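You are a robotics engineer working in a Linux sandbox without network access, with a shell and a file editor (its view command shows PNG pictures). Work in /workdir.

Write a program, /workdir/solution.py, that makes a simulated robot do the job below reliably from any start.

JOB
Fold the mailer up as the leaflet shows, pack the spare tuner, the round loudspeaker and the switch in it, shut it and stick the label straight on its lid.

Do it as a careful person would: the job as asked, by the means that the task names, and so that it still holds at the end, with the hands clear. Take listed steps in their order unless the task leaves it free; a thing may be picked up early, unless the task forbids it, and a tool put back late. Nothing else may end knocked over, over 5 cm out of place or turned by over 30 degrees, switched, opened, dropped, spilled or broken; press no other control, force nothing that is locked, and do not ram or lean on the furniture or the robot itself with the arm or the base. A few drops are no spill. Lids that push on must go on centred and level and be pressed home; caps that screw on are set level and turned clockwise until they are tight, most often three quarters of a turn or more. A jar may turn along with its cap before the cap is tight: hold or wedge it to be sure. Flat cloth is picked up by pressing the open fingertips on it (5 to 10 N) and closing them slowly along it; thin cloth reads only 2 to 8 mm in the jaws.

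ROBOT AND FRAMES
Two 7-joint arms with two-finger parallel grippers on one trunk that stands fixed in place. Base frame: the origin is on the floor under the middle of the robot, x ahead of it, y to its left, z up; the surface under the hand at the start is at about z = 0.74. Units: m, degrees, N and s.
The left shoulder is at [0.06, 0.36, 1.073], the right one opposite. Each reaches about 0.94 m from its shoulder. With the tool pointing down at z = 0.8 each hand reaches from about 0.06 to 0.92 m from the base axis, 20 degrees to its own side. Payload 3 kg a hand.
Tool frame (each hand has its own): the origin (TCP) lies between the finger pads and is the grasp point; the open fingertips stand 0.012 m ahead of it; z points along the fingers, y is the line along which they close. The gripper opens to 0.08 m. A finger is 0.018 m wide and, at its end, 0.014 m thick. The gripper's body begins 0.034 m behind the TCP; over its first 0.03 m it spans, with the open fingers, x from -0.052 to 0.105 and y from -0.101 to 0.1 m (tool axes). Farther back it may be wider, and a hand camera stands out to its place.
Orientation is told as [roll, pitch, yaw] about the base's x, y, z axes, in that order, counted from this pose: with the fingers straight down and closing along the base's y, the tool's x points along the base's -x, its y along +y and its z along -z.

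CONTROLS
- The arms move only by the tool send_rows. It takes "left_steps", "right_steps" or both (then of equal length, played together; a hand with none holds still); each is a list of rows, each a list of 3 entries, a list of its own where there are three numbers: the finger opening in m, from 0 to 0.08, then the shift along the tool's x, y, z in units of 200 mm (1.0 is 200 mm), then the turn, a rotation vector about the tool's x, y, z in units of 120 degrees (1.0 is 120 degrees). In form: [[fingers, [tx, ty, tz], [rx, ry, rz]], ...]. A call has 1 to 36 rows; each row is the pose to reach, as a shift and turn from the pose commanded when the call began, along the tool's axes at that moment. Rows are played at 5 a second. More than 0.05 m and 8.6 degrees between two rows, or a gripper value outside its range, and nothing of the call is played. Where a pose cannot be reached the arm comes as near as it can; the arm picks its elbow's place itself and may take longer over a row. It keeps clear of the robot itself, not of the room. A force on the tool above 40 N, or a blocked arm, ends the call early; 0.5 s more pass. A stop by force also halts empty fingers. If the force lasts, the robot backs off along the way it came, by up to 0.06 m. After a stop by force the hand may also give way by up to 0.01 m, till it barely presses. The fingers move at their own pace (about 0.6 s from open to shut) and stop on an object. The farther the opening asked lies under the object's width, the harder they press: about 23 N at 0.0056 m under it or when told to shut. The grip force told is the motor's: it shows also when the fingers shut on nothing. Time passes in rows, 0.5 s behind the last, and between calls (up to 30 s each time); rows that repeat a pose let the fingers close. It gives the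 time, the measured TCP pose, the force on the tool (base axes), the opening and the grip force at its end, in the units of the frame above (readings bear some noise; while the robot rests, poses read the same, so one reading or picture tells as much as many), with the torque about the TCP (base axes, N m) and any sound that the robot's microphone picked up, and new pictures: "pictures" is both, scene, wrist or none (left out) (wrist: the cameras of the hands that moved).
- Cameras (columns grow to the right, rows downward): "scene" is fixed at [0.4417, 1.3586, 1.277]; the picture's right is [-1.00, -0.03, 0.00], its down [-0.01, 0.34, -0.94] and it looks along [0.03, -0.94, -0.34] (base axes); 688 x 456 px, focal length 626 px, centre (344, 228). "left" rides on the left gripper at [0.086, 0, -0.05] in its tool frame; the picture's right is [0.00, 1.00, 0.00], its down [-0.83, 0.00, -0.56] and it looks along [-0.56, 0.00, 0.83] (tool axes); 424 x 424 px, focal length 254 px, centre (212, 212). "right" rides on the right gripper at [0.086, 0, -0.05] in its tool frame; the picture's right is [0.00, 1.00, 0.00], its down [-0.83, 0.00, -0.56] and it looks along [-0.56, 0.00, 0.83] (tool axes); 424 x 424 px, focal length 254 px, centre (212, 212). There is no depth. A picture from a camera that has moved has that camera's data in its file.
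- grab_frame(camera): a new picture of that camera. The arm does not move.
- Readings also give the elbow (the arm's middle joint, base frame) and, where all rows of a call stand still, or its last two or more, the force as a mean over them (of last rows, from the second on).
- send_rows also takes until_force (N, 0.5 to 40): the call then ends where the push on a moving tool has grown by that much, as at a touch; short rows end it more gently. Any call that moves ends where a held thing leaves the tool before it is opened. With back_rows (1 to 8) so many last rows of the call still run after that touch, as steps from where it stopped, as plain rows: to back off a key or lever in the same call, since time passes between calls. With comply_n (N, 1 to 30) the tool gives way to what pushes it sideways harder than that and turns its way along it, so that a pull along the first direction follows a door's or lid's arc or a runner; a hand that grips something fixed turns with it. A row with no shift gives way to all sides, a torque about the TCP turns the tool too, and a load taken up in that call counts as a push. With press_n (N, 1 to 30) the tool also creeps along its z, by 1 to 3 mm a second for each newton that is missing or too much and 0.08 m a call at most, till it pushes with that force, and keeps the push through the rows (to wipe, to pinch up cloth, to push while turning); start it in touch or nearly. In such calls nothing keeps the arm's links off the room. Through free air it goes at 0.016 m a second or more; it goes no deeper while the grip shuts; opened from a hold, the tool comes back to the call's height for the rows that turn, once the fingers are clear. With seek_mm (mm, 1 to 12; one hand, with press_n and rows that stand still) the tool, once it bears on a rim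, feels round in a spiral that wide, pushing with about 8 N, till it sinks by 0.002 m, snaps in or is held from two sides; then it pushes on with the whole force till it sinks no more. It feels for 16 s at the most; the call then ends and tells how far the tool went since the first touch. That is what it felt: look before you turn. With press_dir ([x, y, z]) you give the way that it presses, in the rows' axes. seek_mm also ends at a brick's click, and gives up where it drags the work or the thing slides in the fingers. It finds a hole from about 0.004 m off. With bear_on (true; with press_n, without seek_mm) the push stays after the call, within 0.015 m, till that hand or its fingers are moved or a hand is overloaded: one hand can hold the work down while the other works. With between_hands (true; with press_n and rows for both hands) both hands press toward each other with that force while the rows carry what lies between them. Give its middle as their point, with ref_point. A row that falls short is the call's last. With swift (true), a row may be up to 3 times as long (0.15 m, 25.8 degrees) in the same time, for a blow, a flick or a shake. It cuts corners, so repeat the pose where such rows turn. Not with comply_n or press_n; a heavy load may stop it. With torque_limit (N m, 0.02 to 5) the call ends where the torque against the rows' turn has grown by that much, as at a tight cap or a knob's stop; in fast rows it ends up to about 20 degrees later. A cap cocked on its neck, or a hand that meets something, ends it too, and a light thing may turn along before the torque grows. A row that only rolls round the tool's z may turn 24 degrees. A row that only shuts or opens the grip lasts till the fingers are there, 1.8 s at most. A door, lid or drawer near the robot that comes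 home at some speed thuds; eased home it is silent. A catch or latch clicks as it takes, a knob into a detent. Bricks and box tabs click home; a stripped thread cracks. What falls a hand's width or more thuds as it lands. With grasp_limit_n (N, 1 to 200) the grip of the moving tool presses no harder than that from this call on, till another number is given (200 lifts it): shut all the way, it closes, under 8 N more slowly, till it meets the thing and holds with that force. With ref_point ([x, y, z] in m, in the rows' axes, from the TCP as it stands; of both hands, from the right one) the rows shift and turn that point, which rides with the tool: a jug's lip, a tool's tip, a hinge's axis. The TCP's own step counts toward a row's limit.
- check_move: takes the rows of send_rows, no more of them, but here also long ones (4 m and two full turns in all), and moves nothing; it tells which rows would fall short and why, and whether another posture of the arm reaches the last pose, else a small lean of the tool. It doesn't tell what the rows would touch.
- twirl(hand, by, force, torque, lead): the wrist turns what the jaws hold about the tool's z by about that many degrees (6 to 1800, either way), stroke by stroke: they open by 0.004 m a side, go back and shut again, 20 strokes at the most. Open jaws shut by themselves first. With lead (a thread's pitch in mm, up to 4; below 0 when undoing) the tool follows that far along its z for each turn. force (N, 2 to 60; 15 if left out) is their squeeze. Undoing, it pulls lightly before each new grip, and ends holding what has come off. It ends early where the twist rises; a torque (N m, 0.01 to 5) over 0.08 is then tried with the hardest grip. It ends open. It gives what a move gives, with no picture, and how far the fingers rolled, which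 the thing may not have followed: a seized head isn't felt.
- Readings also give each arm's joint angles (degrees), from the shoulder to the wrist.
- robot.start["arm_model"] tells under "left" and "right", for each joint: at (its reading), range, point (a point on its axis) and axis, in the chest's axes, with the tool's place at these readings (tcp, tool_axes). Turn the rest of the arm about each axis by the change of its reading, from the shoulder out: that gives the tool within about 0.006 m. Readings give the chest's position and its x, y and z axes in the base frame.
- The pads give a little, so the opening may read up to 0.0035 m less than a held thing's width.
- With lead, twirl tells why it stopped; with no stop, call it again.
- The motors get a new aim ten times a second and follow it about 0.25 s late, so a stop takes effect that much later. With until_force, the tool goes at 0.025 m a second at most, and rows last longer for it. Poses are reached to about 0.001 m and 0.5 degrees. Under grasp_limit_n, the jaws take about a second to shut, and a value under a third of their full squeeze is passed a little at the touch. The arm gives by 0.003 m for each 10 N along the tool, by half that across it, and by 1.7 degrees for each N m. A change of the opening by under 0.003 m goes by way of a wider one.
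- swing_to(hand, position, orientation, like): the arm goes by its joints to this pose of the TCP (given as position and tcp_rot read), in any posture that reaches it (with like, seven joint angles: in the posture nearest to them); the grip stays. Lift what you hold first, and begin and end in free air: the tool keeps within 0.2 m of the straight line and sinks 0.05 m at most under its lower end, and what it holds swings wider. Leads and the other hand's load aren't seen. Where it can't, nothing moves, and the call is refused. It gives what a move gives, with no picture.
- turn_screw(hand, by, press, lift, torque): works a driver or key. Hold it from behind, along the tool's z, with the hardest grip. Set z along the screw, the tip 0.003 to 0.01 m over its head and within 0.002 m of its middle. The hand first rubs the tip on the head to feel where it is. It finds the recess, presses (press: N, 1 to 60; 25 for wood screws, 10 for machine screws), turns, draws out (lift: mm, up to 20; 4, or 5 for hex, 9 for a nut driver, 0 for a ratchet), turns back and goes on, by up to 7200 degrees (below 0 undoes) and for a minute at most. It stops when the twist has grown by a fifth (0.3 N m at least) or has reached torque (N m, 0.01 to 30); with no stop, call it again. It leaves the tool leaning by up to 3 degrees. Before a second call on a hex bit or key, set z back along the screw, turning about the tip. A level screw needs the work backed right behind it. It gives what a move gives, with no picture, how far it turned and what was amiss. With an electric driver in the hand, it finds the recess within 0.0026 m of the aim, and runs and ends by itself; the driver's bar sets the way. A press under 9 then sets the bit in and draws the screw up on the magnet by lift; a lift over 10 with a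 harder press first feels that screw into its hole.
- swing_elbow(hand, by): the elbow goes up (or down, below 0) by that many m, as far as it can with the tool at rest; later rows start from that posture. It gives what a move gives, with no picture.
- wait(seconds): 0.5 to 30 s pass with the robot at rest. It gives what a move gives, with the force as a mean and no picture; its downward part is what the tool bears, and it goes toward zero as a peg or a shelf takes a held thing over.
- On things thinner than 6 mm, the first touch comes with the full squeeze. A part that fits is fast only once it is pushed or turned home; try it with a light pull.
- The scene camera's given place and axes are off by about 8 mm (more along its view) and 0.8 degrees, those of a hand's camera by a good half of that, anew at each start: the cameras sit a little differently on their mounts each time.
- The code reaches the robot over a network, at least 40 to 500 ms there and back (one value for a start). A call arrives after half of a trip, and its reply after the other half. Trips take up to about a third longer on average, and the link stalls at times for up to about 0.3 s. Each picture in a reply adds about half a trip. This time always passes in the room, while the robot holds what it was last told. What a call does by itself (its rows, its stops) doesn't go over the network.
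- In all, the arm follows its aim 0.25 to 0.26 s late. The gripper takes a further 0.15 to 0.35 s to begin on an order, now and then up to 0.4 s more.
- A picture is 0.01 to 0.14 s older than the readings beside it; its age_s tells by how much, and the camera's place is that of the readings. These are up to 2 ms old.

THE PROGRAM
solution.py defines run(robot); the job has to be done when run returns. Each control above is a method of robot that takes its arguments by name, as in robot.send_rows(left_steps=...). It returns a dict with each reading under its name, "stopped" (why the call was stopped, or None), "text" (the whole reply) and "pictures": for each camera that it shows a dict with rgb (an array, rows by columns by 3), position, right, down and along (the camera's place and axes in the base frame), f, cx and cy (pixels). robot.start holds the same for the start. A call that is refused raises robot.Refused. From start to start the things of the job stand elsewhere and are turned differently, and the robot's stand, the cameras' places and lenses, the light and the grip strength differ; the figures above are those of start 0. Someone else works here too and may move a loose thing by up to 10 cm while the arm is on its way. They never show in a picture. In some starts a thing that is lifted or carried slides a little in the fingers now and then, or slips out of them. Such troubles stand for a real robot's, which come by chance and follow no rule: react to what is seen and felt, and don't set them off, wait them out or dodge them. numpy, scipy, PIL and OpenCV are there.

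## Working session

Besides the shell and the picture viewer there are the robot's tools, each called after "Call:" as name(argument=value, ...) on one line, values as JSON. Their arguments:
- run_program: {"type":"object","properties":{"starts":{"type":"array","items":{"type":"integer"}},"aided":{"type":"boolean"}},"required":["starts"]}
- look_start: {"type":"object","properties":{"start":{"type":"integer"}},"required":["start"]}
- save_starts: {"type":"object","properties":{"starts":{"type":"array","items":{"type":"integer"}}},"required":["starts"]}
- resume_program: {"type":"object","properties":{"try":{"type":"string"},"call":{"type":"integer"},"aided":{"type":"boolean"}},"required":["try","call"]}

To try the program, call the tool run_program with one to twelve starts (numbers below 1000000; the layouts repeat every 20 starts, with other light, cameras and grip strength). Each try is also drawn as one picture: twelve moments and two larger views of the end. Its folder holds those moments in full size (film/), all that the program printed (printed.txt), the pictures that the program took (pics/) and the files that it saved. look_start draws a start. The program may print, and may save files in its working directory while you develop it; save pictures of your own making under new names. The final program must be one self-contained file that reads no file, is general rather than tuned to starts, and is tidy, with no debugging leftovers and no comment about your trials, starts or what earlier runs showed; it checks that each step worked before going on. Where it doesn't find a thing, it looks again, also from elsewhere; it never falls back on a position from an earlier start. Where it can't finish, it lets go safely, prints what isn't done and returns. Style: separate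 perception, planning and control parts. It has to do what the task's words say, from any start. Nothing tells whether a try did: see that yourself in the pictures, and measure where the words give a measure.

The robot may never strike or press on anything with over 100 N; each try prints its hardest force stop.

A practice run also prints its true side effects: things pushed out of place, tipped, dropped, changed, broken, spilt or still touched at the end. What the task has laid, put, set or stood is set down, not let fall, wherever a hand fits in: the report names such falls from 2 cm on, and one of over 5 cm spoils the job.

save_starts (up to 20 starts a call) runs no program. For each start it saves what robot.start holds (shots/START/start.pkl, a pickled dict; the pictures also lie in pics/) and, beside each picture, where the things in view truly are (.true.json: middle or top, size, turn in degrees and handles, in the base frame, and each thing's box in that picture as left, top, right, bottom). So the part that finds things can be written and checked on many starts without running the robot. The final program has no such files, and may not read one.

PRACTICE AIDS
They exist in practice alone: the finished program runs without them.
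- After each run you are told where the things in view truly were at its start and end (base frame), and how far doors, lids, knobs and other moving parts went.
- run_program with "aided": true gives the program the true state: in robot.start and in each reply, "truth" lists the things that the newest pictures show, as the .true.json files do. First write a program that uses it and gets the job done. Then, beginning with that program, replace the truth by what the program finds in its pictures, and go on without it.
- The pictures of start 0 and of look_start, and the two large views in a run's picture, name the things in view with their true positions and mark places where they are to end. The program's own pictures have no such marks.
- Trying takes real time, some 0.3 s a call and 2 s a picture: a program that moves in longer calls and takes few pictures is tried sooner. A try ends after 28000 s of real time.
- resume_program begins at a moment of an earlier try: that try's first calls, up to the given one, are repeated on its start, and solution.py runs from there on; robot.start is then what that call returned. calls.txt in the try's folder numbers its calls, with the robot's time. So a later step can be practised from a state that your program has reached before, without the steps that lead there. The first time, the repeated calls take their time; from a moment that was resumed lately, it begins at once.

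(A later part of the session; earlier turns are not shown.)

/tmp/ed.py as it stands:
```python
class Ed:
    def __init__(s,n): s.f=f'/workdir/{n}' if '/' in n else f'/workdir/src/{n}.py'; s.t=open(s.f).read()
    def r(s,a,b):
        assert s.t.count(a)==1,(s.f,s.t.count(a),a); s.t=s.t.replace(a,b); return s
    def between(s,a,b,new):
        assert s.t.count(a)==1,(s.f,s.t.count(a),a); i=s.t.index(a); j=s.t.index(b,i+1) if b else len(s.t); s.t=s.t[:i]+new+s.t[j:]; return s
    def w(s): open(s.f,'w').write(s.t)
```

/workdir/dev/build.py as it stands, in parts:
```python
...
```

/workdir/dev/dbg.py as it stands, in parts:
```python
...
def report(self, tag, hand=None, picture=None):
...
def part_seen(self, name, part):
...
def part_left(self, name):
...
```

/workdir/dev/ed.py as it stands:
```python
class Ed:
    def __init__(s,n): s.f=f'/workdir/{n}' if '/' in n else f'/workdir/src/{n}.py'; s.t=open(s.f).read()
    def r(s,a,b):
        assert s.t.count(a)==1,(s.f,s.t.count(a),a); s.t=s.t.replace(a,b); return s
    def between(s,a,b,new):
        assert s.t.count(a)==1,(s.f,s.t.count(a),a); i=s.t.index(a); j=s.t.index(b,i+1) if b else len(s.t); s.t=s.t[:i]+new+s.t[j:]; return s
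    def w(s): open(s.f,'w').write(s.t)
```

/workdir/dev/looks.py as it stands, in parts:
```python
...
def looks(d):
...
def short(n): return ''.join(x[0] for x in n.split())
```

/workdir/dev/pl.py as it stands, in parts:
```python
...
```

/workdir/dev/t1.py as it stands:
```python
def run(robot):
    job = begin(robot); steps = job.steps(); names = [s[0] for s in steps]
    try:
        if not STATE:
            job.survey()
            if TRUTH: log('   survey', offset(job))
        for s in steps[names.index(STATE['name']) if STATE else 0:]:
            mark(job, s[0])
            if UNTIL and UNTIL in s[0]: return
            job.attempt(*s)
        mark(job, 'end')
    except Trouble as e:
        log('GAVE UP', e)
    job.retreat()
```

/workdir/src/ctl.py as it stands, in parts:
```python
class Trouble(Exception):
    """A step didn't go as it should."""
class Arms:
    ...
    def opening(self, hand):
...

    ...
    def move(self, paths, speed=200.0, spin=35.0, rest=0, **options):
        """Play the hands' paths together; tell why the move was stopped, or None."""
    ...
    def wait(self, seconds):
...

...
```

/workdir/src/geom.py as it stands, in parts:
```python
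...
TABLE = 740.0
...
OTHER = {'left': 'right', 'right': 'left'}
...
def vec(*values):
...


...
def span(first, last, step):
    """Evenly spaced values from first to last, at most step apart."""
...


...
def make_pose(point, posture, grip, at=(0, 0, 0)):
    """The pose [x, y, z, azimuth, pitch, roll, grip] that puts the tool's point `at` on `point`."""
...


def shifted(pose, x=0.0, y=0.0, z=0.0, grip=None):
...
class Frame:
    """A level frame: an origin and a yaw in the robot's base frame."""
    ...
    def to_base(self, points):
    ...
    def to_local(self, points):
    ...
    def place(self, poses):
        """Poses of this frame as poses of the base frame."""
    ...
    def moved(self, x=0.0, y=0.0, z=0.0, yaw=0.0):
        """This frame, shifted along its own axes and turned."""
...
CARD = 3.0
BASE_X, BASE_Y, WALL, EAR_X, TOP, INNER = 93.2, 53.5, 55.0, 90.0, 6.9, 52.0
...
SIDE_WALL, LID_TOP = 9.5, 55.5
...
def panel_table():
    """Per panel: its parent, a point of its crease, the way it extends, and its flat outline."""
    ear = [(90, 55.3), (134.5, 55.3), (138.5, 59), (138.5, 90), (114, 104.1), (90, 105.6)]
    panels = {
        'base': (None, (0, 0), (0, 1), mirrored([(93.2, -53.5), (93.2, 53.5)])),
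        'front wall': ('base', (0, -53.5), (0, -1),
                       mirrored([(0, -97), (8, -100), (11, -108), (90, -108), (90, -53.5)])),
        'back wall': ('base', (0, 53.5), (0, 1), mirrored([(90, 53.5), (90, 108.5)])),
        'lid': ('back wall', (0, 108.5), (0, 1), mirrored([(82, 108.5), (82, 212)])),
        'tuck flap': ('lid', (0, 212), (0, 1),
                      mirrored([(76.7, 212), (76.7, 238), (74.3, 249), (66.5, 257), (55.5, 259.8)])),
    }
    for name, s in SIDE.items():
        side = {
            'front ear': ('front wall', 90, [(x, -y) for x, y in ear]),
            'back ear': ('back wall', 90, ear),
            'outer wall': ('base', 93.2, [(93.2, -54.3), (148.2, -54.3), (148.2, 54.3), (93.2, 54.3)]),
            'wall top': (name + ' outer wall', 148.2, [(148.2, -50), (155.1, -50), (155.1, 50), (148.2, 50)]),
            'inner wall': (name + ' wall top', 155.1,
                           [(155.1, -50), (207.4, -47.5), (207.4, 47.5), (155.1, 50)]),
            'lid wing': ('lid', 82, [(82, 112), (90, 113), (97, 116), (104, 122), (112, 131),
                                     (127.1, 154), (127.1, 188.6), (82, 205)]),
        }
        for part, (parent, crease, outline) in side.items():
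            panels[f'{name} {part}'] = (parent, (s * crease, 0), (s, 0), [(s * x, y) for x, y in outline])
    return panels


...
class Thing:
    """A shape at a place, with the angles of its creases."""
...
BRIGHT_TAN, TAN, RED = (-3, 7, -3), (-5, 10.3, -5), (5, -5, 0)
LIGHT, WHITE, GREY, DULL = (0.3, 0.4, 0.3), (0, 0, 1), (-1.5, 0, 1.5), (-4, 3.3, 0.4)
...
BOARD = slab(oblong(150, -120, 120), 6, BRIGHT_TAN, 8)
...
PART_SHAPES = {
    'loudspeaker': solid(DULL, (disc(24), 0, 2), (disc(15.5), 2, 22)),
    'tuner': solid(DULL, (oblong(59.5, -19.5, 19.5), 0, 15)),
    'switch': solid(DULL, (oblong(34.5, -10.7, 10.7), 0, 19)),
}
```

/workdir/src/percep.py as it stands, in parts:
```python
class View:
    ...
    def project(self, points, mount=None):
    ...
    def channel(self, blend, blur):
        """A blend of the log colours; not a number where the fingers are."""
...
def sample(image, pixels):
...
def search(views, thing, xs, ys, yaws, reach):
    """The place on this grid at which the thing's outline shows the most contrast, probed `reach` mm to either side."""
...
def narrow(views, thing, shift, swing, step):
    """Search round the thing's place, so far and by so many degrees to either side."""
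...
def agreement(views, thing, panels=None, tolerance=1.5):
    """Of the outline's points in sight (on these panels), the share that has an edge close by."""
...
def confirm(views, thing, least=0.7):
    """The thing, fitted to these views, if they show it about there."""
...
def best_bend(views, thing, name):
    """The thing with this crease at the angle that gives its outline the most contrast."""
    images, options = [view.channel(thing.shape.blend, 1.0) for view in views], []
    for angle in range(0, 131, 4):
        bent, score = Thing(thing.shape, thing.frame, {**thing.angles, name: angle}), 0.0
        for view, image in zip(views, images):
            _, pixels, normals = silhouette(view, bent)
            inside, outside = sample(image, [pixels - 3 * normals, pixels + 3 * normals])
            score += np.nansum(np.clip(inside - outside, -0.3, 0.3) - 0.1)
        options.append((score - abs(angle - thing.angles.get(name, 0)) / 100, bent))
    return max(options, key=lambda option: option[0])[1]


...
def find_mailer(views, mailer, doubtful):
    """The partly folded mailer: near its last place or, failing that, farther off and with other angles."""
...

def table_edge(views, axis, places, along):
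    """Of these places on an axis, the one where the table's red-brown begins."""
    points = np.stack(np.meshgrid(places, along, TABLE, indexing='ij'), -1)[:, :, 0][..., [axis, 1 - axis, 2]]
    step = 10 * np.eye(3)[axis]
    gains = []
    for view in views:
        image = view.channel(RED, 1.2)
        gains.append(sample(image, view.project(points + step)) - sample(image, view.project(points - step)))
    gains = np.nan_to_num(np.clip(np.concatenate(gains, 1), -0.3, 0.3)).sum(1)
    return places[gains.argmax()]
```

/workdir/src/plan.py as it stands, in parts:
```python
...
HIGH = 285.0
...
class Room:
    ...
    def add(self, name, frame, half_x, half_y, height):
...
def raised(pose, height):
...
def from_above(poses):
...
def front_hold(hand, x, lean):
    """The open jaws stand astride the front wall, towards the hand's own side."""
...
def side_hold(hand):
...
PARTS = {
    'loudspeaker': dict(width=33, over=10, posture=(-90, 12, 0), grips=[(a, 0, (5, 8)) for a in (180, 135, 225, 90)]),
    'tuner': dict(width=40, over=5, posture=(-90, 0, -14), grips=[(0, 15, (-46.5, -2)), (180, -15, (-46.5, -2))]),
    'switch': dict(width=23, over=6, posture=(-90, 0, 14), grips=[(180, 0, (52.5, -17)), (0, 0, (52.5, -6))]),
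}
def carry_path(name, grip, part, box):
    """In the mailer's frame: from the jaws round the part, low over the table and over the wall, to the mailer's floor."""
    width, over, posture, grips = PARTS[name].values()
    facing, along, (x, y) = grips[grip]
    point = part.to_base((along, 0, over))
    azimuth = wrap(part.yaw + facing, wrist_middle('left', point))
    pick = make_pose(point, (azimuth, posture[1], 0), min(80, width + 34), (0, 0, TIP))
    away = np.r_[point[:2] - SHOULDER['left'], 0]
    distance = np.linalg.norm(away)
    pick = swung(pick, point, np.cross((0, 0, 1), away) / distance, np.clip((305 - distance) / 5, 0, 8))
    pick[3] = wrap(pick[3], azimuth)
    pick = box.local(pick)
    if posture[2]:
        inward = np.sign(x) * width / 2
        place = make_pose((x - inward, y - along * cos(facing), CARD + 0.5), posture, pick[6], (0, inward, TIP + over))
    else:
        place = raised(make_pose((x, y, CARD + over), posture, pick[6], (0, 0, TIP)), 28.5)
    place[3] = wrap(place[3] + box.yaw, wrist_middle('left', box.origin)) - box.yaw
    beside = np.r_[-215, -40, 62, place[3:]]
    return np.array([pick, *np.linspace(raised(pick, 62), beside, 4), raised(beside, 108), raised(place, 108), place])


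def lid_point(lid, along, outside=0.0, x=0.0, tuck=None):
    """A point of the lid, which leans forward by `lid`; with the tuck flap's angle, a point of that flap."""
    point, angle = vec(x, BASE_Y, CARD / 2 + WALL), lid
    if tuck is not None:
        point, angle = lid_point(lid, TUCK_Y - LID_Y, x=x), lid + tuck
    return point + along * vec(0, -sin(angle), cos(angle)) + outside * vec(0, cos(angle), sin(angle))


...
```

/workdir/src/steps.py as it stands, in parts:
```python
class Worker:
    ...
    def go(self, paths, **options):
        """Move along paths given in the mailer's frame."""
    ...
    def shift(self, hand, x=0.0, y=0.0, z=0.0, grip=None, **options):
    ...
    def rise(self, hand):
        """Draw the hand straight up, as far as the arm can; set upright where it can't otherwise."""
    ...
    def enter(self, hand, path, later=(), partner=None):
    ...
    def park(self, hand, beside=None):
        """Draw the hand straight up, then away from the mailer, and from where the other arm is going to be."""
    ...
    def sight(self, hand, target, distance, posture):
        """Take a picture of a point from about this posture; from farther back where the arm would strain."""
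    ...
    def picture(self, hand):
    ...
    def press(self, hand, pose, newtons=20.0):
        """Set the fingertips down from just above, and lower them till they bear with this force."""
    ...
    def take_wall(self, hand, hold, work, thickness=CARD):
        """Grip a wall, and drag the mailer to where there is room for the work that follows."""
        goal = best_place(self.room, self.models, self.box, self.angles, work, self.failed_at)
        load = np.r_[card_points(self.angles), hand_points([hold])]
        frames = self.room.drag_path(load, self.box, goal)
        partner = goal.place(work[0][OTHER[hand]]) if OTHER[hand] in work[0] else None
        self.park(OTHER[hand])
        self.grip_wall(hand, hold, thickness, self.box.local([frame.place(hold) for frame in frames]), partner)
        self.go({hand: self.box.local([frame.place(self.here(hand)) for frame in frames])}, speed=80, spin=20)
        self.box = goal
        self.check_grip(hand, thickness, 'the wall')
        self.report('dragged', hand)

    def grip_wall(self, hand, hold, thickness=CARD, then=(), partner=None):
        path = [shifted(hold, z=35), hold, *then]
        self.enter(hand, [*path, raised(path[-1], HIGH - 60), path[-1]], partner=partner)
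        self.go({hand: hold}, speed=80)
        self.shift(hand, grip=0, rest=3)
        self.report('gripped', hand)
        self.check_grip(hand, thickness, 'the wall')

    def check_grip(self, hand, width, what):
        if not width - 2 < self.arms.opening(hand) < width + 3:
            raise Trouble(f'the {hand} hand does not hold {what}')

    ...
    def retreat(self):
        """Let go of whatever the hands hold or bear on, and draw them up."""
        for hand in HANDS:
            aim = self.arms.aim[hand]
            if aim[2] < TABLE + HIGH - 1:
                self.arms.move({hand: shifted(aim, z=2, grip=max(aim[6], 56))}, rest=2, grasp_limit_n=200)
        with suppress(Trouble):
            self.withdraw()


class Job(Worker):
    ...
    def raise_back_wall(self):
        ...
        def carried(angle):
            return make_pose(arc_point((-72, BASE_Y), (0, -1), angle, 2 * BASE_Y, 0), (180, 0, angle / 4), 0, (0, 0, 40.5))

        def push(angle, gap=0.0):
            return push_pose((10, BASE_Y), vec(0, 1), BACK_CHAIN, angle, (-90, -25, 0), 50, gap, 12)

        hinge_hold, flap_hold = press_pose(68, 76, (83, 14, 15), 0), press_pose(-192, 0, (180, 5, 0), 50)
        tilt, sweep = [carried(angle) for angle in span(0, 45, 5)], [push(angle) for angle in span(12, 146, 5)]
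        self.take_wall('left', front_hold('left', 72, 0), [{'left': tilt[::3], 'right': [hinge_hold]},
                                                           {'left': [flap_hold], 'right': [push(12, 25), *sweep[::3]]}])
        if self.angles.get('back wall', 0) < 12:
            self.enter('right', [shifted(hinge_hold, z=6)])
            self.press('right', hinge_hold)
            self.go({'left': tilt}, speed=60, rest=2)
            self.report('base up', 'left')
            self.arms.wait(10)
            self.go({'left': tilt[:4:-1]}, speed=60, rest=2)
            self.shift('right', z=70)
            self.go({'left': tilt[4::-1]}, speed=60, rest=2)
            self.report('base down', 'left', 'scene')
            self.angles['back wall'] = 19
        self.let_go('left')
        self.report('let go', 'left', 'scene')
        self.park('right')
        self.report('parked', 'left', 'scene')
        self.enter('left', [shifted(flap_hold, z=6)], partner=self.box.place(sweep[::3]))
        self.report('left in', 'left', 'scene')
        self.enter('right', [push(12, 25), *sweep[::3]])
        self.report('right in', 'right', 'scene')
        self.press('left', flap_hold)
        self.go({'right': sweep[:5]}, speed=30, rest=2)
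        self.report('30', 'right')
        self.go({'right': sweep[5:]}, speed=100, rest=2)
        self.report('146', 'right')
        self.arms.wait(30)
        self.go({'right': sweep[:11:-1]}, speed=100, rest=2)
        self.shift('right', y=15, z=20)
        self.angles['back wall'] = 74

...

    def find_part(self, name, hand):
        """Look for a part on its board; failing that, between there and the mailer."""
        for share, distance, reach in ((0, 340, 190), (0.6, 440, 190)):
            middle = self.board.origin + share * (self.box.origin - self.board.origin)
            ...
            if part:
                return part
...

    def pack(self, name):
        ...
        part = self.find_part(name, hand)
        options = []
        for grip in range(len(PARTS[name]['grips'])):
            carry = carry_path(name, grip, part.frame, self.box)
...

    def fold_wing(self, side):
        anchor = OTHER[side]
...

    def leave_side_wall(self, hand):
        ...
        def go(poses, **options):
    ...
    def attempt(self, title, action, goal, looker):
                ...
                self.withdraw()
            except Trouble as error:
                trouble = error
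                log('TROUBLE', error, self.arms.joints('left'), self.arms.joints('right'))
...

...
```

View /workdir/view/m.png

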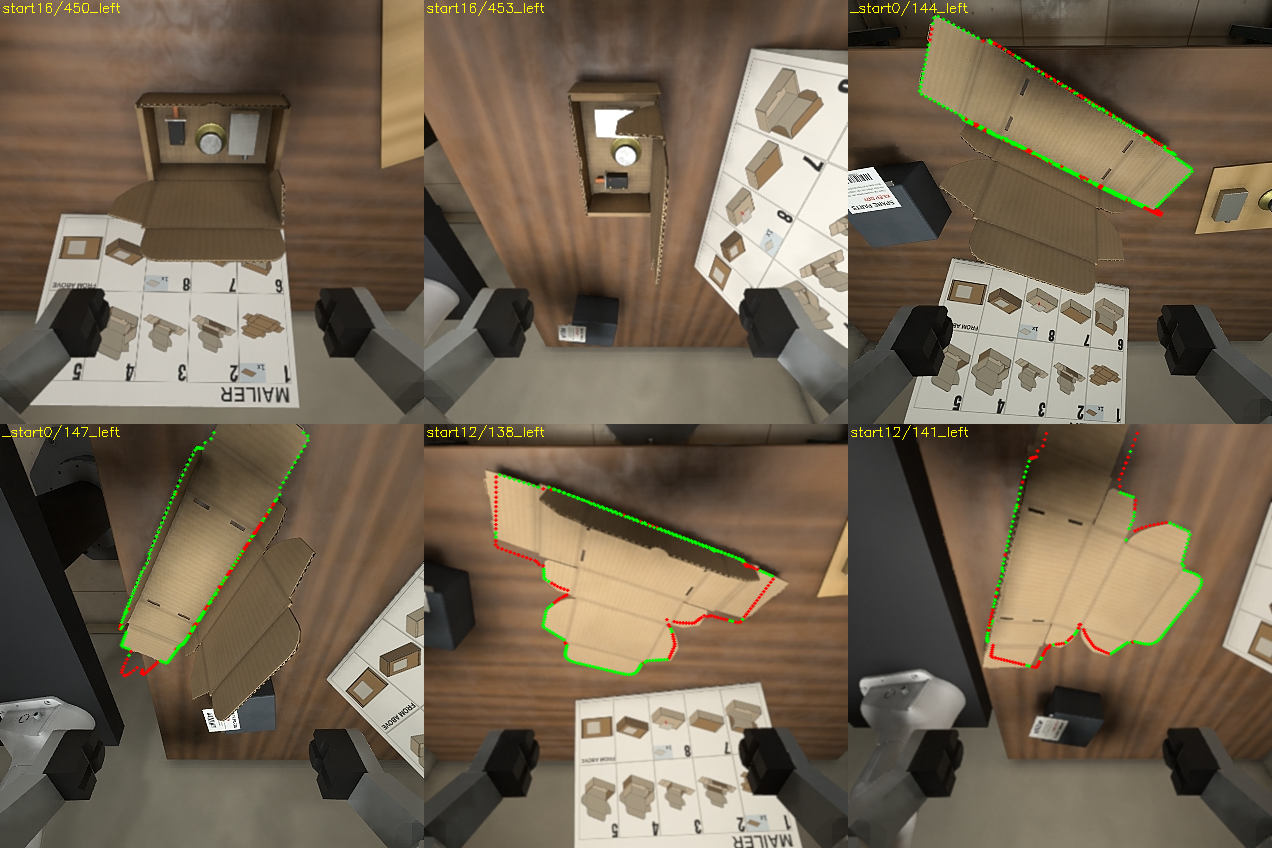

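```bash
cd /workdir && python - <<'E'
exec(open('/workdir/dev/ed.py').read())
Ed('geom').r("'base': (None, (0, 0), (0, 1), mirrored","'base': (None, (0, 53.5), (0, -1), mirrored").w()
Ed('percep').r("for angle in range(0, 131, 4):","for angle in range(0, 101, 4):").r(
"""    options = []
    for angles, extent in guesses:""","""    if 'back wall' in doubtful:
        guesses.insert(1, ({'base': 19, 'back wall': 19}, (24, 8, 4)))
    options = []
    for angles, extent in (*guesses, ({}, (260, 90, 9))):""").between("def find_part","def table_edge",'''def find_part(views, name, middle, reach, level):
    """A part within reach of a point; `level` tells how high the ground is at a place."""
    part = Thing(PART_SHAPES[name], Frame((*middle[:2], level(middle)), 0))
    xs, ys = (span(value - reach, value + reach, 4) for value in middle[:2])
    part = search(views, part, xs, ys, [0] if name == 'loudspeaker' else range(0, 180, 10), 4)
    part.frame.origin[2] = level(part.frame.origin)
    part = confirm(views, narrow(views, part, 6, 10, 2))
    return along_lever(views, part) if part and name == 'switch' else part


def along_lever(views, switch):
    """The switch with its x axis along its red lever, if it shows one."""
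    ends = switch.frame.to_base([[(way * x, 0, 11) for x in range(20, 32, 2)] for way in (1, -1)])
    reds = [sample(view.channel(RED, 0.7), view.project(ends)) for view in views]
    ahead, behind = np.nan_to_num(np.mean(reds, (0, 2)))
    log('   lever %.2f %.2f' % (ahead, behind))
    switch.frame = switch.frame.moved(yaw=180 * (behind > ahead))
    return switch if abs(ahead - behind) > 0.0 else None


''').w()
Ed('plan').between("    beside = np.r_[-215","def lid_point",'''    side = np.sign(pick[0])
    low = 62 if side < 0 else 110
    beside = np.r_[side * 255, -40, low, place[3:]]
    corner = np.r_[side * max(abs(pick[0]), 255), pick[1], low, 0.7 * pick[3:] + 0.3 * place[3:]]
    return np.array([pick, raised(pick, low), *np.linspace(corner, beside, 3), np.r_[side * 200, -40, 100, place[3:]],
                     raised(place, 100), place])


def in_the_way(box, point):
    """Whether the open mailer would meet a hand that reaches down to this point."""
    x, y = np.abs(box.to_local(point)[0]), box.to_local(point)[1]
    return np.hypot(max(x - 127, 0), y - 56) < 125 or np.hypot(max(x - BASE_X, 0), max(abs(y) - BASE_Y, 0)) < 70


def in_mailer(box, point):
    return (np.abs(box.to_local(point)[:2]) < (BASE_X - SIDE_WALL, BASE_Y)).all()


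''').w()
Ed('steps').r("""            if aim[2] < TABLE + HIGH - 1:
                self.arms.move({hand: shifted(aim, z=2, grip=max(aim[6], 56))}, rest=2, grasp_limit_n=200)
""","""            if aim[6] == 0 and self.arms.opening(hand) > 16:
                self.arms.move({hand: np.r_[aim[:2], TABLE + 18, aim[3:]]}, until_force=4)
            if aim[2] < TABLE + HIGH - 1:
                self.arms.move({hand: shifted(self.arms.aim[hand], z=2, grip=max(aim[6], 56))}, rest=2, grasp_limit_n=200)
""").between("        self.take_wall('left', front_hold('left', 72, 0)","        self.press('left', flap_hold)","""        if self.angles.get('back wall', 0) < 12:
            self.take_wall('left', front_hold('left', 72, 0), [{'left': tilt[::3], 'right': [hinge_hold]},
                                                               {'left': [flap_hold], 'right': [push(12, 25), *sweep[::3]]}])
            self.enter('right', [shifted(hinge_hold, z=6)])
            self.press('right', hinge_hold)
            self.go({'left': tilt}, speed=60, rest=2)
            self.report('base up', 'left')
            self.arms.wait(10)
            self.go({'left': tilt[:4:-1]}, speed=60, rest=2)
            self.shift('right', z=70)
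            self.go({'left': tilt[4::-1]}, speed=60, rest=2)
            self.angles['back wall'] = 19
            self.shift('left', grip=80, rest=4)
            self.shift('left', y=6, z=60)
            self.report('let go', 'left', 'scene')
        self.park('right')
        self.enter('left', [shifted(flap_hold, z=40), shifted(flap_hold, z=6)], partner=self.box.place(sweep[::3]))
        self.go({'left': shifted(flap_hold, z=6)}, speed=25)
""").r("""        self.press('left', flap_hold)
""","""        self.press('left', flap_hold)
        self.enter('right', [push(12, 25), *sweep[::3]])
""").between("    def find_part","    def fold_wing",'''    def level(self, point):
        """How high the ground is at this place: on the board, in the mailer or on the table."""
        on_board = (np.abs(self.board.to_local(point)[:2]) < (75, 120)).all()
        return TABLE + BOARD.thickness * on_board + CARD * in_mailer(self.box, point)

    def find_part(self, name, hand):
        """Look for a part on its board; failing that, on the way to the mailer, in it and round it."""
        for share, distance, reach in ((0, 340, 190), (0.55, 420, 190), (1, 340, 80), (1, 460, 240)):
            middle = self.board.origin + share * (self.box.origin - self.board.origin)
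            postures = ((180, -10, 0), (90, -10, 0)) if share < 1 else ((180, 10, 0), (90, 15, 0))
            part = find_part([self.sight(hand, middle, distance, posture) for posture in postures], name, middle, reach, self.level)
            if part:
                return part
        raise Trouble(f'the {name} is not to be seen')

    def make_room(self, point):
        """Drag the mailer away from a point that a hand has to reach down to."""
        hand = 'right' if self.box.to_local(point)[0] < 0 else 'left'
        hold = side_hold(hand)
        self.room.add('reach', Frame(point, self.box.yaw), 130, 130, 300)
        try:
            self.take_wall(hand, hold, [{hand: [hold]}, {'left': [make_pose((0, 0, 30), (-90, 0, 0), 60)]}], SIDE_WALL)
        finally:
            del self.room.blocks['reach']
        self.leave_side_wall(hand)
        self.park('right')

    def pack(self, name):
        """Set the part on the mailer's floor, and see that it lies there."""
        hand = 'left'
        self.park(OTHER[hand])
        part = self.find_part(name, hand)
        if in_mailer(self.box, part.frame.origin):
            return
        if in_the_way(self.box, part.frame.origin):
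            self.make_room(part.frame.origin)
        carry = self.pick_up(hand, name, part)
        self.go({hand: [*carry[1:-1], shifted(carry[-1], z=45)]})
        self.check_grip(hand, 16, 64, 'the ' + name)
        self.arms.move({hand: self.box.place(carry[-1])}, until_force=4, rest=1)
        self.report('down', hand)
        self.shift(hand, grip=self.arms.opening(hand) + 6, rest=3)
        self.shift(hand, z=90, speed=80)
        self.part_left(name)
        self.rise(hand)
        if not find_part([self.picture(hand)], name, self.box.to_base(carry[-1][:3]), 28, self.level):
            raise Trouble(f'the {name} is not seen in the mailer')

    def pick_up(self, hand, name, part):
        """Grip the part in the way that suits the arm best, and tell the path on which to carry it."""
        def path(grip):
            return carry_path(name, grip, part.frame, self.box)

        grip = min(range(len(PARTS[name]['grips'])),
                   key=lambda grip: self.postures(hand, from_above(self.box.place(path(grip))))[0][0] + 0.1 * grip)
        self.enter(hand, [shifted(path(grip)[0], z=90, grip=80), *path(grip)])
        part = confirm([self.picture(hand)], part)
        if not part:
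            raise Trouble(f'the {name} has moved')
        self.part_seen(name, part)
        self.go({hand: shifted(path(grip)[0], z=40)})
        self.go({hand: path(grip)[0]}, speed=25, rest=1, until_force=6)
        self.shift(hand, grip=0, rest=3)
        self.report('held', hand)
        self.check_grip(hand, 16, 64, 'the ' + name)
        return shifted(path(grip), grip=0)

''').r("""    def check_grip(self, hand, width, what):
        if not width - 2 < self.arms.opening(hand) < width + 3:""","""    def check_grip(self, hand, least, most, what):
        if not least < self.arms.opening(hand) < most:""").r("""        self.box = goal
        self.check_grip(hand, thickness, 'the wall')""","""        self.box = goal
        self.check_grip(hand, thickness - 2, thickness + 3, 'the wall')""").r("""        self.report('gripped', hand)
        self.check_grip(hand, thickness, 'the wall')""","""        self.report('gripped', hand)
        self.check_grip(hand, thickness - 2, thickness + 3, 'the wall')""").r("""            except Trouble as error:
                trouble = error""","""            except (Trouble, self.arms.robot.Refused) as error:
                trouble = error""").w()
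E
cat > dev/t3.py <<'E'
exec(open('/workdir/dev/looks.py').read())
log=print
for s,k in ((0,1),(12,1),(10,-2),(10,-1)):
    l=looks(f'/workdir/runs/067_start{s}')[k]; t=time.time()
    f=find_mailer(l['views'],l['guess'],l['before']['doubtful']); print(s,{short(n):round(a) for n,a in f.angles.items() if 'back wall' in n or n=='base'},round(agreement(l['views'],f),2), f.frame.to_local(l['true'][0]), round(time.time()-t))
for s,ks in ((16,(-1,-2)),(10,(-1,-2))):
  for k in ks:
    l=looks(f'/workdir/runs/067_start{s}')[k]; B=Frame(*l['true'])
    for n in PARTS:
        t=[v for kk,v in l['truth'].items() if kk.endswith(n)][0]; c=vec(*t['centre'])*1000
        for vs,mid,r in [([v],c,28) for v in l['views']]+[(l['views'],B.origin,80)]:
            p=find_part(vs,n,mid,r,lambda p:743.); print(s,k,n,len(vs), p and (B.to_local(p.frame.origin)-B.to_local(c))[:2], p and round(agreement(vs,p,tolerance=3),2))
E
python dev/t3.py
```

```text
0 {'bw': 82} 0.88 [ 0.62 -0.84  0.  ] 1
12 {'bw': 19, 'b': 19} 0.91 [0.08 5.24 0.  ] 2
10 {'bw': 88} 0.86 [1.24 1.42 0.  ] 2
10 {'bw': 88} 0.92 [0.74 1.34 0.  ] 2
16 -1 loudspeaker 1 [-1.08 -0.88] 0.71
16 -1 loudspeaker 1 [-1.62 -0.51] 0.77
16 -1 loudspeaker 2 [-1.06 -0.88] 0.75
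16 -1 tuner 1 [ 0.27 -1.28] 0.93
16 -1 tuner 1 None None
16 -1 tuner 2 [-0.4  -4.76] 0.74
   lever 0.73 1.88
16 -1 switch 1 [0.68 9.9 ] 0.86
   lever 0.79 0.77
16 -1 switch 1 [8.06 9.79] 0.86
   lever 0.77 1.77
16 -1 switch 2 [0.72 9.89] 0.91
16 -2 loudspeaker 1 [ 0.54 -0.54] 0.82
16 -2 loudspeaker 1 [-0.9   0.19] 0.79
16 -2 loudspeaker 2 [-0.42 -0.27] 0.81
16 -2 tuner 1 [-0.04 -1.27] 0.93
16 -2 tuner 1 None None
16 -2 tuner 2 [-0.82 -5.01] 0.75
16 -2 switch 1 None None
   lever 0.79 0.72
16 -2 switch 1 [8.16 9.72] 0.84
   lever 0.75 1.91
16 -2 switch 2 [0.56 9.63] 0.86
10 -1 loudspeaker 1 None None
10 -1 loudspeaker 1 None None
10 -1 loudspeaker 2 None None
10 -1 tuner 1 [4.11 5.73] 0.86
10 -1 tuner 1 [-1.59  3.77] 0.89
10 -1 tuner 2 [-0.63  3.77] 0.92
10 -1 switch 1 None None
10 -1 switch 1 None None
10 -1 switch 2 None None
10 -2 loudspeaker 1 None None
10 -2 loudspeaker 1 None None
10 -2 loudspeaker 2 None None
10 -2 tuner 1 [1.18 4.29] 0.72
10 -2 tuner 1 None None
10 -2 tuner 2 None None
10 -2 switch 1 None None
   lever 0.82 0.97
10 -2 switch 1 [ 11.71 -10.68] 0.79
10 -2 switch 2 None None
```

```bash
cd /workdir && python - <<'E'
exec(open('/workdir/dev/ed.py').read())
Ed('percep').r("abs(ahead - behind) > 0.0","abs(ahead - behind) > 0.4").r("def table_edge(","""def lies_at(view, box, point):
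    \"\"\"Whether something that has not the card's colour lies at this point in the mailer.\"\"\"
    def colours(middle, half_x, half_y):
        grid = np.stack(np.meshgrid(span(-half_x, half_x, 2), span(-half_y, half_y, 2), 0), -1)[:, :, 0]
        return sample(image, view.project(box.to_base(middle + grid)))

    image = view.channel(DULL, 1)
    log('   lies_at', np.nanpercentile(colours(point, 9, 9) - np.nanmedian(colours((0, 0, CARD), 80, 50)), [25, 50, 75]).round(2).tolist())
    return np.mean(colours(point, 9, 9) > np.nanmedian(colours((0, 0, CARD), 80, 50)) + 0.45) > 0.3


def table_edge(""").w()
Ed('steps').r("if not find_part([self.picture(hand)], name, self.box.to_base(carry[-1][:3]), 28, self.level):","if not lies_at(self.picture(hand), self.box, carry[-1][:3] * (1, 1, 0.7)):").w()
E
cat > dev/t3.py <<'E'
exec(open('/workdir/dev/looks.py').read())
log=print
for s,ks in ((16,(-1,-2,-3)),(10,(-3,))):
  for k in ks:
    l=looks(f'/workdir/runs/067_start{s}')[k]; B=Frame(*l['true'])
    for p in ((5,6,20),(-42,-15,18),(48,-7,18)): print(s,k,lies_at(l['views'][0],B,vec(*p)),end=' ')
E
python dev/t3.py; python dev/build.py dev/t1.py
```

```text
   lies_at [0.47, 0.47, 0.48]
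16 -1 True    lies_at [0.47, 0.48, 0.48]
16 -1 True    lies_at [0.53, 0.75, 0.79]
16 -1 True    lies_at [0.49, 0.5, 0.51]
16 -2 True    lies_at [0.49, 0.49, 0.5]
16 -2 True    lies_at [0.48, 0.78, 0.81]
16 -2 True    lies_at [-0.03, -0.03, -0.01]
16 -3 False    lies_at [-0.05, -0.03, -0.01]
16 -3 False    lies_at [-0.02, 0.0, 0.01]
16 -3 False    lies_at [-0.02, -0.01, -0.01]
10 -3 False    lies_at [-0.05, -0.04, -0.03]
10 -3 False    lies_at [-0.02, 0.0, 0.01]
10 -3 False 
```

```bash
cd /workdir && sed -i 's/80, 50)) + 0.45) > 0.3/80, 50)) + 0.22) > 0.3/' src/percep.py && python dev/build.py dev/t1.py
```

```text
(no output)
```

Call:
run_program(starts=[0,12,1,5], aided=true)

```text
start 0: the program ran to its end; ended at 1315 s after 619 calls; force stops 0; side effects: none; picture: runs/069_start0/film.png
truly, at the start (base frame, m): mailer middle [0.497, 0.007, 0.741], turned 40.0 degrees; spare tuner middle [0.531, 0.332, 0.753], turned -83.0 degrees; mailer inside top [0.495, 0.01, 0.743], turned 40.0 degrees; round loudspeaker middle [0.517, 0.411, 0.757], turned -173.0 degrees; switch middle [0.507, 0.491, 0.755], turned -173.0 degrees; label middle [0.452, -0.247, 0.815], turned -80.0 degrees; order board middle [0.517, 0.411, 0.743], turned -173.0 degrees; mailer left outer wall middle [0.405, -0.071, 0.741], turned to -0.0 degrees (shut 90.0, open 0.0); mailer left wall top middle [0.382, -0.091, 0.741], turned to 0.0 degrees (shut 90.0, open 0.0); mailer left back ear middle [0.359, -0.006, 0.741], turned to 0.0 degrees (shut 90.0, open 0.0); mailer left inner wall middle [0.359, -0.111, 0.741], turned to 0.0 degrees (shut 90.0, open 0.0); mailer left front ear middle [0.463, -0.127, 0.741], turned to -0.0 degrees (shut 90.0, open 0.0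); mailer right lid wing middle [0.47, 0.196, 0.741], turned to 0.0 degrees (shut 90.0, open 0.0); mailer back wall middle [0.445, 0.069, 0.741], turned to -0.0 degrees (shut 90.0, open 0.0); mailer front wall middle [0.55, -0.054, 0.741], turned to 0.0 degrees (shut 90.0, open 0.0); mailer left lid wing middle [0.315, 0.064, 0.741], turned to 0.0 degrees (shut 90.0, open 0.0)
truly, at the end (base frame, m): mailer middle [0.498, 0.061, 0.741], turned -89.0 degrees; label middle [0.451, -0.248, 0.815], turned -79.0 degrees; mailer right wall top middle [0.499, -0.029, 0.797], turned to 81.1 degrees (shut 90.0, open 0.0); mailer lid middle [0.498, 0.061, 0.794], turned to 91.3 degrees (shut 90.0, open 0.0); mailer right lid wing middle [0.499, -0.018, 0.774], turned to 97.5 degrees (shut 90.0, open 0.0); mailer right inner wall middle [0.499, -0.025, 0.771], turned to 98.0 degrees (shut 90.0, open 0.0); mailer right outer wall middle [0.499, -0.033, 0.769], turned to 89.6 degrees (shut 90.0, open 0.0); mailer right front ear middle [0.468, -0.03, 0.768], turned to 89.5 degrees (shut 90.0, open 0.0); mailer front wall middle [0.444, 0.06, 0.769], turned to 88.9 degrees (shut 90.0, open 0.0); mailer tuck flap middle [0.447, 0.06, 0.768], turned to 88.2 degrees (shut 90.0, open 0.0); mailer left wall top middle [0.497, 0.151, 0.797], turned to 88.7 degrees (shut 90.0, open 0.0); mailer back wall middle [0.551, 0.062, 0.769], turned to 91.2 degrees (shut 90.0, open 0.0); mailer left inner wall middle [0.497, 0.147, 0.77], turned to 90.6 degrees (shut 90.0, open 0.0); mailer left outer wall middle [0.497, 0.155, 0.769], turned to 89.5 degrees (shut 90.0, open 0.0); order board middle [0.517, 0.411, 0.743], turned -173.0 degrees; label feeder middle [0.5, -0.238, 0.777], turned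 -79.0 degrees
truly, parts that move: mailer left outer wall turns from 90 (shut) to 0 (open) degrees: -0 at the start, -0 to 90.5 on the way, 89.5 at the end; mailer left wall top turns from 90 (shut) to 0 (open) degrees: 0 at the start, -0.2 to 98.3 on the way, 88.7 at the end; mailer left back ear turns from 90 (shut) to 0 (open) degrees: 0 at the start, -3.4 to 159.2 on the way, 89.5 at the end; mailer left inner wall turns from 90 (shut) to 0 (open) degrees: 0 at the start, 0 to 105 on the way, 90.6 at the end; mailer left front ear turns from 90 (shut) to 0 (open) degrees: -0 at the start, -1 to 161.7 on the way, 89.5 at the end; mailer right lid wing turns from 90 (shut) to 0 (open) degrees: 0 at the start, 0 to 165.1 on the way, 97.5 at the end; mailer back wall turns from 90 (shut) to 0 (open) degrees: -0 at the start, -0.1 to 91.4 on the way, 91.2 at the end; mailer front wall turns from 90 (shut) to 0 (open) degrees: 0 at the start, 0 to 138.6 on the way, 88.9 at the end
pack the switch: the left hand does not hold the switch

start 12: the program ran to its end; ended at 829 s after 359 calls; force stops 0; side effects: none; picture: runs/069_start12/film.png
truly, at the start (base frame, m): mailer middle [0.318, -0.031, 0.741], turned -105.0 degrees; spare tuner middle [0.32, 0.278, 0.753], turned -85.0 degrees; mailer inside top [0.321, -0.032, 0.743], turned -105.0 degrees; round loudspeaker middle [0.308, 0.358, 0.757], turned -175.0 degrees; switch middle [0.299, 0.437, 0.755], turned -175.0 degrees; mailer lid middle [0.472, -0.073, 0.741], turned to -0.0 degrees (shut 90.0, open 0.0); mailer left lid wing middle [0.5, 0.025, 0.741], turned to 0.0 degrees (shut 90.0, open 0.0); mailer tuck flap middle [0.546, -0.093, 0.741], turned to -0.0 degrees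 (shut 90.0, open 0.0); mailer back wall middle [0.396, -0.053, 0.741], turned to -0.0 degrees (shut 90.0, open 0.0); mailer left back ear middle [0.424, 0.057, 0.741], turned to 0.0 degrees (shut 90.0, open 0.0); mailer right lid wing middle [0.447, -0.172, 0.741], turned to 0.0 degrees (shut 90.0, open 0.0); mailer right back ear middle [0.365, -0.162, 0.741], turned to 0.0 degrees (shut 90.0, open 0.0); mailer leaflet middle [0.735, 0.023, 0.873], turned -82.0 degrees; mailer left outer wall middle [0.349, 0.085, 0.741], turned to -0.0 degrees (shut 90.0, open 0.0); mailer left wall top middle [0.357, 0.115, 0.741], turned to 0.0 degrees (shut 90.0, open 0.0); mailer right outer wall middle [0.286, -0.148, 0.741], turned to -0.0 degrees (shut 90.0, open 0.0)
truly, at the end (base frame, m): mailer middle [0.48, -0.001, 0.741], turned -90.0 degrees; spare tuner middle [0.32, 0.278, 0.753], turned -85.0 degrees; mailer inside top [0.484, -0.001, 0.743], turned -90.0 degrees; round loudspeaker middle [0.308, 0.358, 0.757], turned -175.0 degrees; switch middle [0.299, 0.437, 0.755], turned -175.0 degrees; label middle [0.33, -0.374, 0.815], turned -106.0 degrees; mailer tuck flap middle [0.537, -0.001, 0.924], turned to 1.1 degrees (shut 90.0, open 0.0); mailer left lid wing middle [0.536, 0.101, 0.849], turned to 0.1 degrees (shut 90.0, open 0.0); mailer lid middle [0.536, -0.001, 0.848], turned to 0.6 degrees (shut 90.0, open 0.0); mailer left wall top middle [0.48, 0.09, 0.797], turned to 90.3 degrees (shut 90.0, open 0.0); label feeder middle [0.378, -0.388, 0.777], turned -106.0 degrees; mailer right lid wing middle [0.536, -0.102, 0.849], turned to 0.5 degrees (shut 90.0, open 0.0); mailer left outer wall middle [0.48, 0.093, 0.769], turned to 89.5 degrees (shut 90.0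, open 0.0); mailer back wall middle [0.534, -0.001, 0.769], turned to 88.3 degrees (shut 90.0, open 0.0); mailer front wall middle [0.426, -0.001, 0.769], turned to 89.9 degrees (shut 90.0, open 0.0); mailer right wall top middle [0.48, -0.091, 0.797], turned to 83.2 degrees (shut 90.0, open 0.0)
truly, parts that move: mailer lid turns from 90 (shut) to 0 (open) degrees: -0 at the start, -0.2 to 13 on the way, 0.6 at the end; mailer left lid wing turns from 90 (shut) to 0 (open) degrees: 0 at the start, 0 to 0.2 on the way, 0.1 at the end; mailer tuck flap turns from 90 (shut) to 0 (open) degrees: -0 at the start, -0 to 2.5 on the way, 1.1 at the end; mailer back wall turns from 90 (shut) to 0 (open) degrees: -0 at the start, -0 to 88.6 on the way, 88.3 at the end; mailer left back ear turns from 90 (shut) to 0 (open) degrees: 0 at the start, -3.5 to 159.7 on the way, 89.7 at the end; mailer right lid wing turns from 90 (shut) to 0 (open) degrees: 0 at the start, 0 to 0.7 on the way, 0.5 at the end; mailer right back ear turns from 90 (shut) to 0 (open) degrees: 0 at the start, -1.2 to 159.6 on the way, 89.4 at the end; mailer left outer wall turns from 90 (shut) to 0 (open) degrees: -0 at the start, -0 to 90.5 on the way, 89.5 at the end
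pack the loudspeaker: the left arm cannot follow its path from any posture
pack the loudspeaker: the left arm cannot follow its path from any posture
pack the loudspeaker: the left arm cannot follow its path from any posture

start 1: the program ran to its end; ended at 1364 s after 619 calls; force stops 3, the hardest at 40 N; side effects: pc label is still touched; picture: runs/069_start1/film.png
truly, at the start (base frame, m): mailer middle [0.544, -0.058, 0.741], turned 39.0 degrees; spare tuner middle [0.648, 0.411, 0.753], turned 26.0 degrees; mailer inside top [0.542, -0.055, 0.743], turned 39.0 degrees; round loudspeaker middle [0.578, 0.372, 0.757], turned -64.0 degrees; switch middle [0.507, 0.337, 0.755], turned -64.0 degrees; label middle [0.497, -0.402, 0.815], turned -76.0 degrees; mailer front wall middle [0.595, -0.121, 0.741], turned to 0.0 degrees (shut 90.0, open 0.0); mailer left front ear middle [0.506, -0.191, 0.741], turned to -0.0 degrees (shut 90.0, open 0.0); mailer left outer wall middle [0.45, -0.134, 0.741], turned to -0.0 degrees (shut 90.0, open 0.0); mailer right front ear middle [0.682, -0.049, 0.741], turned to -0.0 degrees (shut 90.0, open 0.0); mailer left wall top middle [0.426, -0.153, 0.741], turned to 0.0 degrees (shut 90.0, open 0.0); mailer leaflet middle [0.833, -0.058, 0.873], turned -95.0 degrees; order board middle [0.578, 0.372, 0.743], turned -64.0 degrees; mailer left inner wall middle [0.402, -0.172, 0.741], turned to 0.0 degrees (shut 90.0, open 0.0); mailer right outer wall middle [0.639, 0.018, 0.741], turned to -0.0 degrees (shut 90.0, open 0.0); mailer back wall middle [0.493, 0.005, 0.741], turned to -0.0 degrees (shut 90.0, open 0.0)
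truly, at the end (base frame, m): mailer middle [0.572, 0.12, 0.741], turned -89.0 degrees; spare tuner middle [0.559, 0.152, 0.75], turned 94.0 degrees; round loudspeaker middle [0.58, 0.106, 0.754], turned -62.0 degrees; switch middle [0.562, 0.066, 0.752], turned 2.0 degrees; label middle [0.565, 0.024, 1.039], turned -156.0 degrees; mailer right wall top middle [0.573, 0.03, 0.797], turned to 83.7 degrees (shut 90.0, open 0.0); mailer lid middle [0.572, 0.12, 0.794], turned to 91.2 degrees (shut 90.0, open 0.0); mailer right lid wing middle [0.574, 0.041, 0.774], turned to 97.3 degrees (shut 90.0, open 0.0); mailer right inner wall middle [0.573, 0.034, 0.77], turned to 95.5 degrees (shut 90.0, open 0.0); mailer right outer wall middle [0.573, 0.026, 0.769], turned to 89.5 degrees (shut 90.0, open 0.0); mailer back wall middle [0.625, 0.121, 0.769], turned to 91.3 degrees (shut 90.0, open 0.0); mailer front wall middle [0.518, 0.119, 0.769], turned to 89.0 degrees (shut 90.0, open 0.0); mailer tuck flap middle [0.521, 0.119, 0.768], turned to 88.3 degrees (shut 90.0, open 0.0); mailer left wall top middle [0.571, 0.21, 0.796], turned to 91.1 degrees (shut 90.0, open 0.0); order board middle [0.578, 0.372, 0.743], turned -64.0 degrees; mailer leaflet middle [0.833, -0.058, 0.873], turned -95.0 degrees
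truly, parts that move: mailer front wall turns from 90 (shut) to 0 (open) degrees: 0 at the start, 0 to 140 on the way, 89 at the end; mailer left front ear turns from 90 (shut) to 0 (open) degrees: -0 at the start, -7.5 to 162.3 on the way, 89.5 at the end; mailer left outer wall turns from 90 (shut) to 0 (open) degrees: -0 at the start, -0.1 to 90.5 on the way, 89.5 at the end; mailer right front ear turns from 90 (shut) to 0 (open) degrees: -0 at the start, -1 to 162.2 on the way, 89.5 at the end; mailer left wall top turns from 90 (shut) to 0 (open) degrees: 0 at the start, -0.2 to 98.6 on the way, 91.1 at the end; mailer left inner wall turns from 90 (shut) to 0 (open) degrees: 0 at the start, 0 to 99.4 on the way, 88.1 at the end; mailer right outer wall turns from 90 (shut) to 0 (open) degrees: -0 at the start, -0 to 90.6 on the way, 89.5 at the end; mailer back wall turns from 90 (shut) to 0 (open) degrees: -0 at the start, -0.1 to 91.4 on the way, 91.3 at the end
raise the back wall: stopped in row 7 (left hand): the force on the tool passed its limit at 40 N (the readings are from after the stop); the commanded pose is now the measured one
stick the label on: stopped in row 1 (right hand): the force on the tool passed its limit at 40 N (the readings are from after the stop); the commanded pose is now the measured one
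stick the label on: stopped in row 1 (right hand): the force on the tool passed its limit at 40 N (the readings are from after the stop); the commanded pose is now the measured one
stick the label on: the right arm finds no way

start 5: the program ran to its end; ended at 200 s after 95 calls; force stops 3, the hardest at 40 N; side effects: none; picture: runs/069_start5/film.png
truly, at the start (base frame, m): mailer middle [0.461, -0.034, 0.741], turned -64.0 degrees; spare tuner middle [0.737, 0.243, 0.753], turned -43.0 degrees; mailer inside top [0.464, -0.033, 0.743], turned -64.0 degrees; round loudspeaker middle [0.675, 0.293, 0.757], turned -133.0 degrees; switch middle [0.616, 0.347, 0.755], turned -133.0 degrees; label middle [0.522, -0.422, 0.815], turned -99.0 degrees; mailer right inner wall middle [0.541, -0.198, 0.741], turned to 0.0 degrees (shut 90.0, open 0.0); label feeder middle [0.571, -0.429, 0.777], turned -99.0 degrees; mailer right wall top middle [0.527, -0.171, 0.741], turned to 0.0 degrees (shut 90.0, open 0.0); mailer right back ear middle [0.582, -0.101, 0.741], turned to 0.0 degrees (shut 90.0, open 0.0); mailer right outer wall middle [0.514, -0.143, 0.741], turned to -0.0 degrees (shut 90.0, open 0.0); mailer leaflet middle [0.881, -0.11, 0.873], turned -99.0 degrees; mailer right lid wing middle [0.65, -0.055, 0.741], turned to 0.0 degrees (shut 90.0, open 0.0); order board middle [0.675, 0.293, 0.743], turned -133.0 degrees; mailer left lid wing middle [0.56, 0.128, 0.741], turned to 0.0 degrees (shut 90.0, open 0.0); mailer right front ear middle [0.439, -0.171, 0.741], turned to -0.0 degrees (shut 90.0, open 0.0)
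truly, at the end (base frame, m): mailer middle [0.462, -0.035, 0.742], turned -64.0 degrees; spare tuner middle [0.737, 0.243, 0.753], turned -43.0 degrees; mailer inside top [0.465, -0.033, 0.743], turned -64.0 degrees; round loudspeaker middle [0.675, 0.293, 0.757], turned -133.0 degrees; switch middle [0.616, 0.347, 0.755], turned -133.0 degrees; label middle [0.522, -0.422, 0.815], turned -99.0 degrees; mailer left back ear middle [0.483, 0.102, 0.742], turned to 0.0 degrees (shut 90.0, open 0.0); mailer left outer wall middle [0.408, 0.074, 0.742], turned to 0.0 degrees (shut 90.0, open 0.0); mailer back wall middle [0.535, 0.001, 0.742], turned to 0.0 degrees (shut 90.0, open 0.0); mailer left lid wing middle [0.561, 0.128, 0.742], turned to -0.0 degrees (shut 90.0, open 0.0); mailer left wall top middle [0.395, 0.101, 0.742], turned to -0.0 degrees (shut 90.0, open 0.0); label feeder middle [0.571, -0.429, 0.777], turned -99.0 degrees; mailer left inner wall middle [0.381, 0.129, 0.742], turned to -0.0 degrees (shut 90.0, open 0.0); mailer lid middle [0.606, 0.036, 0.742], turned to -0.0 degrees (shut 90.0, open 0.0); mailer left front ear middle [0.34, 0.032, 0.742], turned to 0.0 degrees (shut 90.0, open 0.0); mailer front wall middle [0.389, -0.071, 0.742], turned to 0.1 degrees (shut 90.0, open 0.0)
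truly, parts that move: mailer right inner wall turns from 90 (shut) to 0 (open) degrees: 0 at the start, 0 to 0 on the way, 0 at the end; mailer right wall top turns from 90 (shut) to 0 (open) degrees: 0 at the start, 0 to 0 on the way, -0 at the end; mailer right back ear turns from 90 (shut) to 0 (open) degrees: 0 at the start, 0 to 0 on the way, 0 at the end; mailer right outer wall turns from 90 (shut) to 0 (open) degrees: -0 at the start, -0 to -0 on the way, 0 at the end; mailer right lid wing turns from 90 (shut) to 0 (open) degrees: 0 at the start, 0 to 0 on the way, 0 at the end; mailer left lid wing turns from 90 (shut) to 0 (open) degrees: 0 at the start, 0 to 0 on the way, -0 at the end; mailer right front ear turns from 90 (shut) to 0 (open) degrees: -0 at the start, -0 to -0 on the way, 0 at the end; mailer back wall turns from 90 (shut) to 0 (open) degrees: -0 at the start, -0 to -0 on the way, 0 at the end
raise the front wall: stopped in row 7 (right hand): the force on the tool passed its limit at 40 N (the readings are from after the stop); the commanded pose is now the measured one
raise the front wall: stopped in row 5 (right hand): the force on the tool passed its limit at 40 N (the readings are from after the stop); the commanded pose is now the measured one
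raise the front wall: stopped in row 5 (right hand): the force on the tool passed its limit at 40 N (the readings are from after the stop); the commanded pose is now the measured one
```

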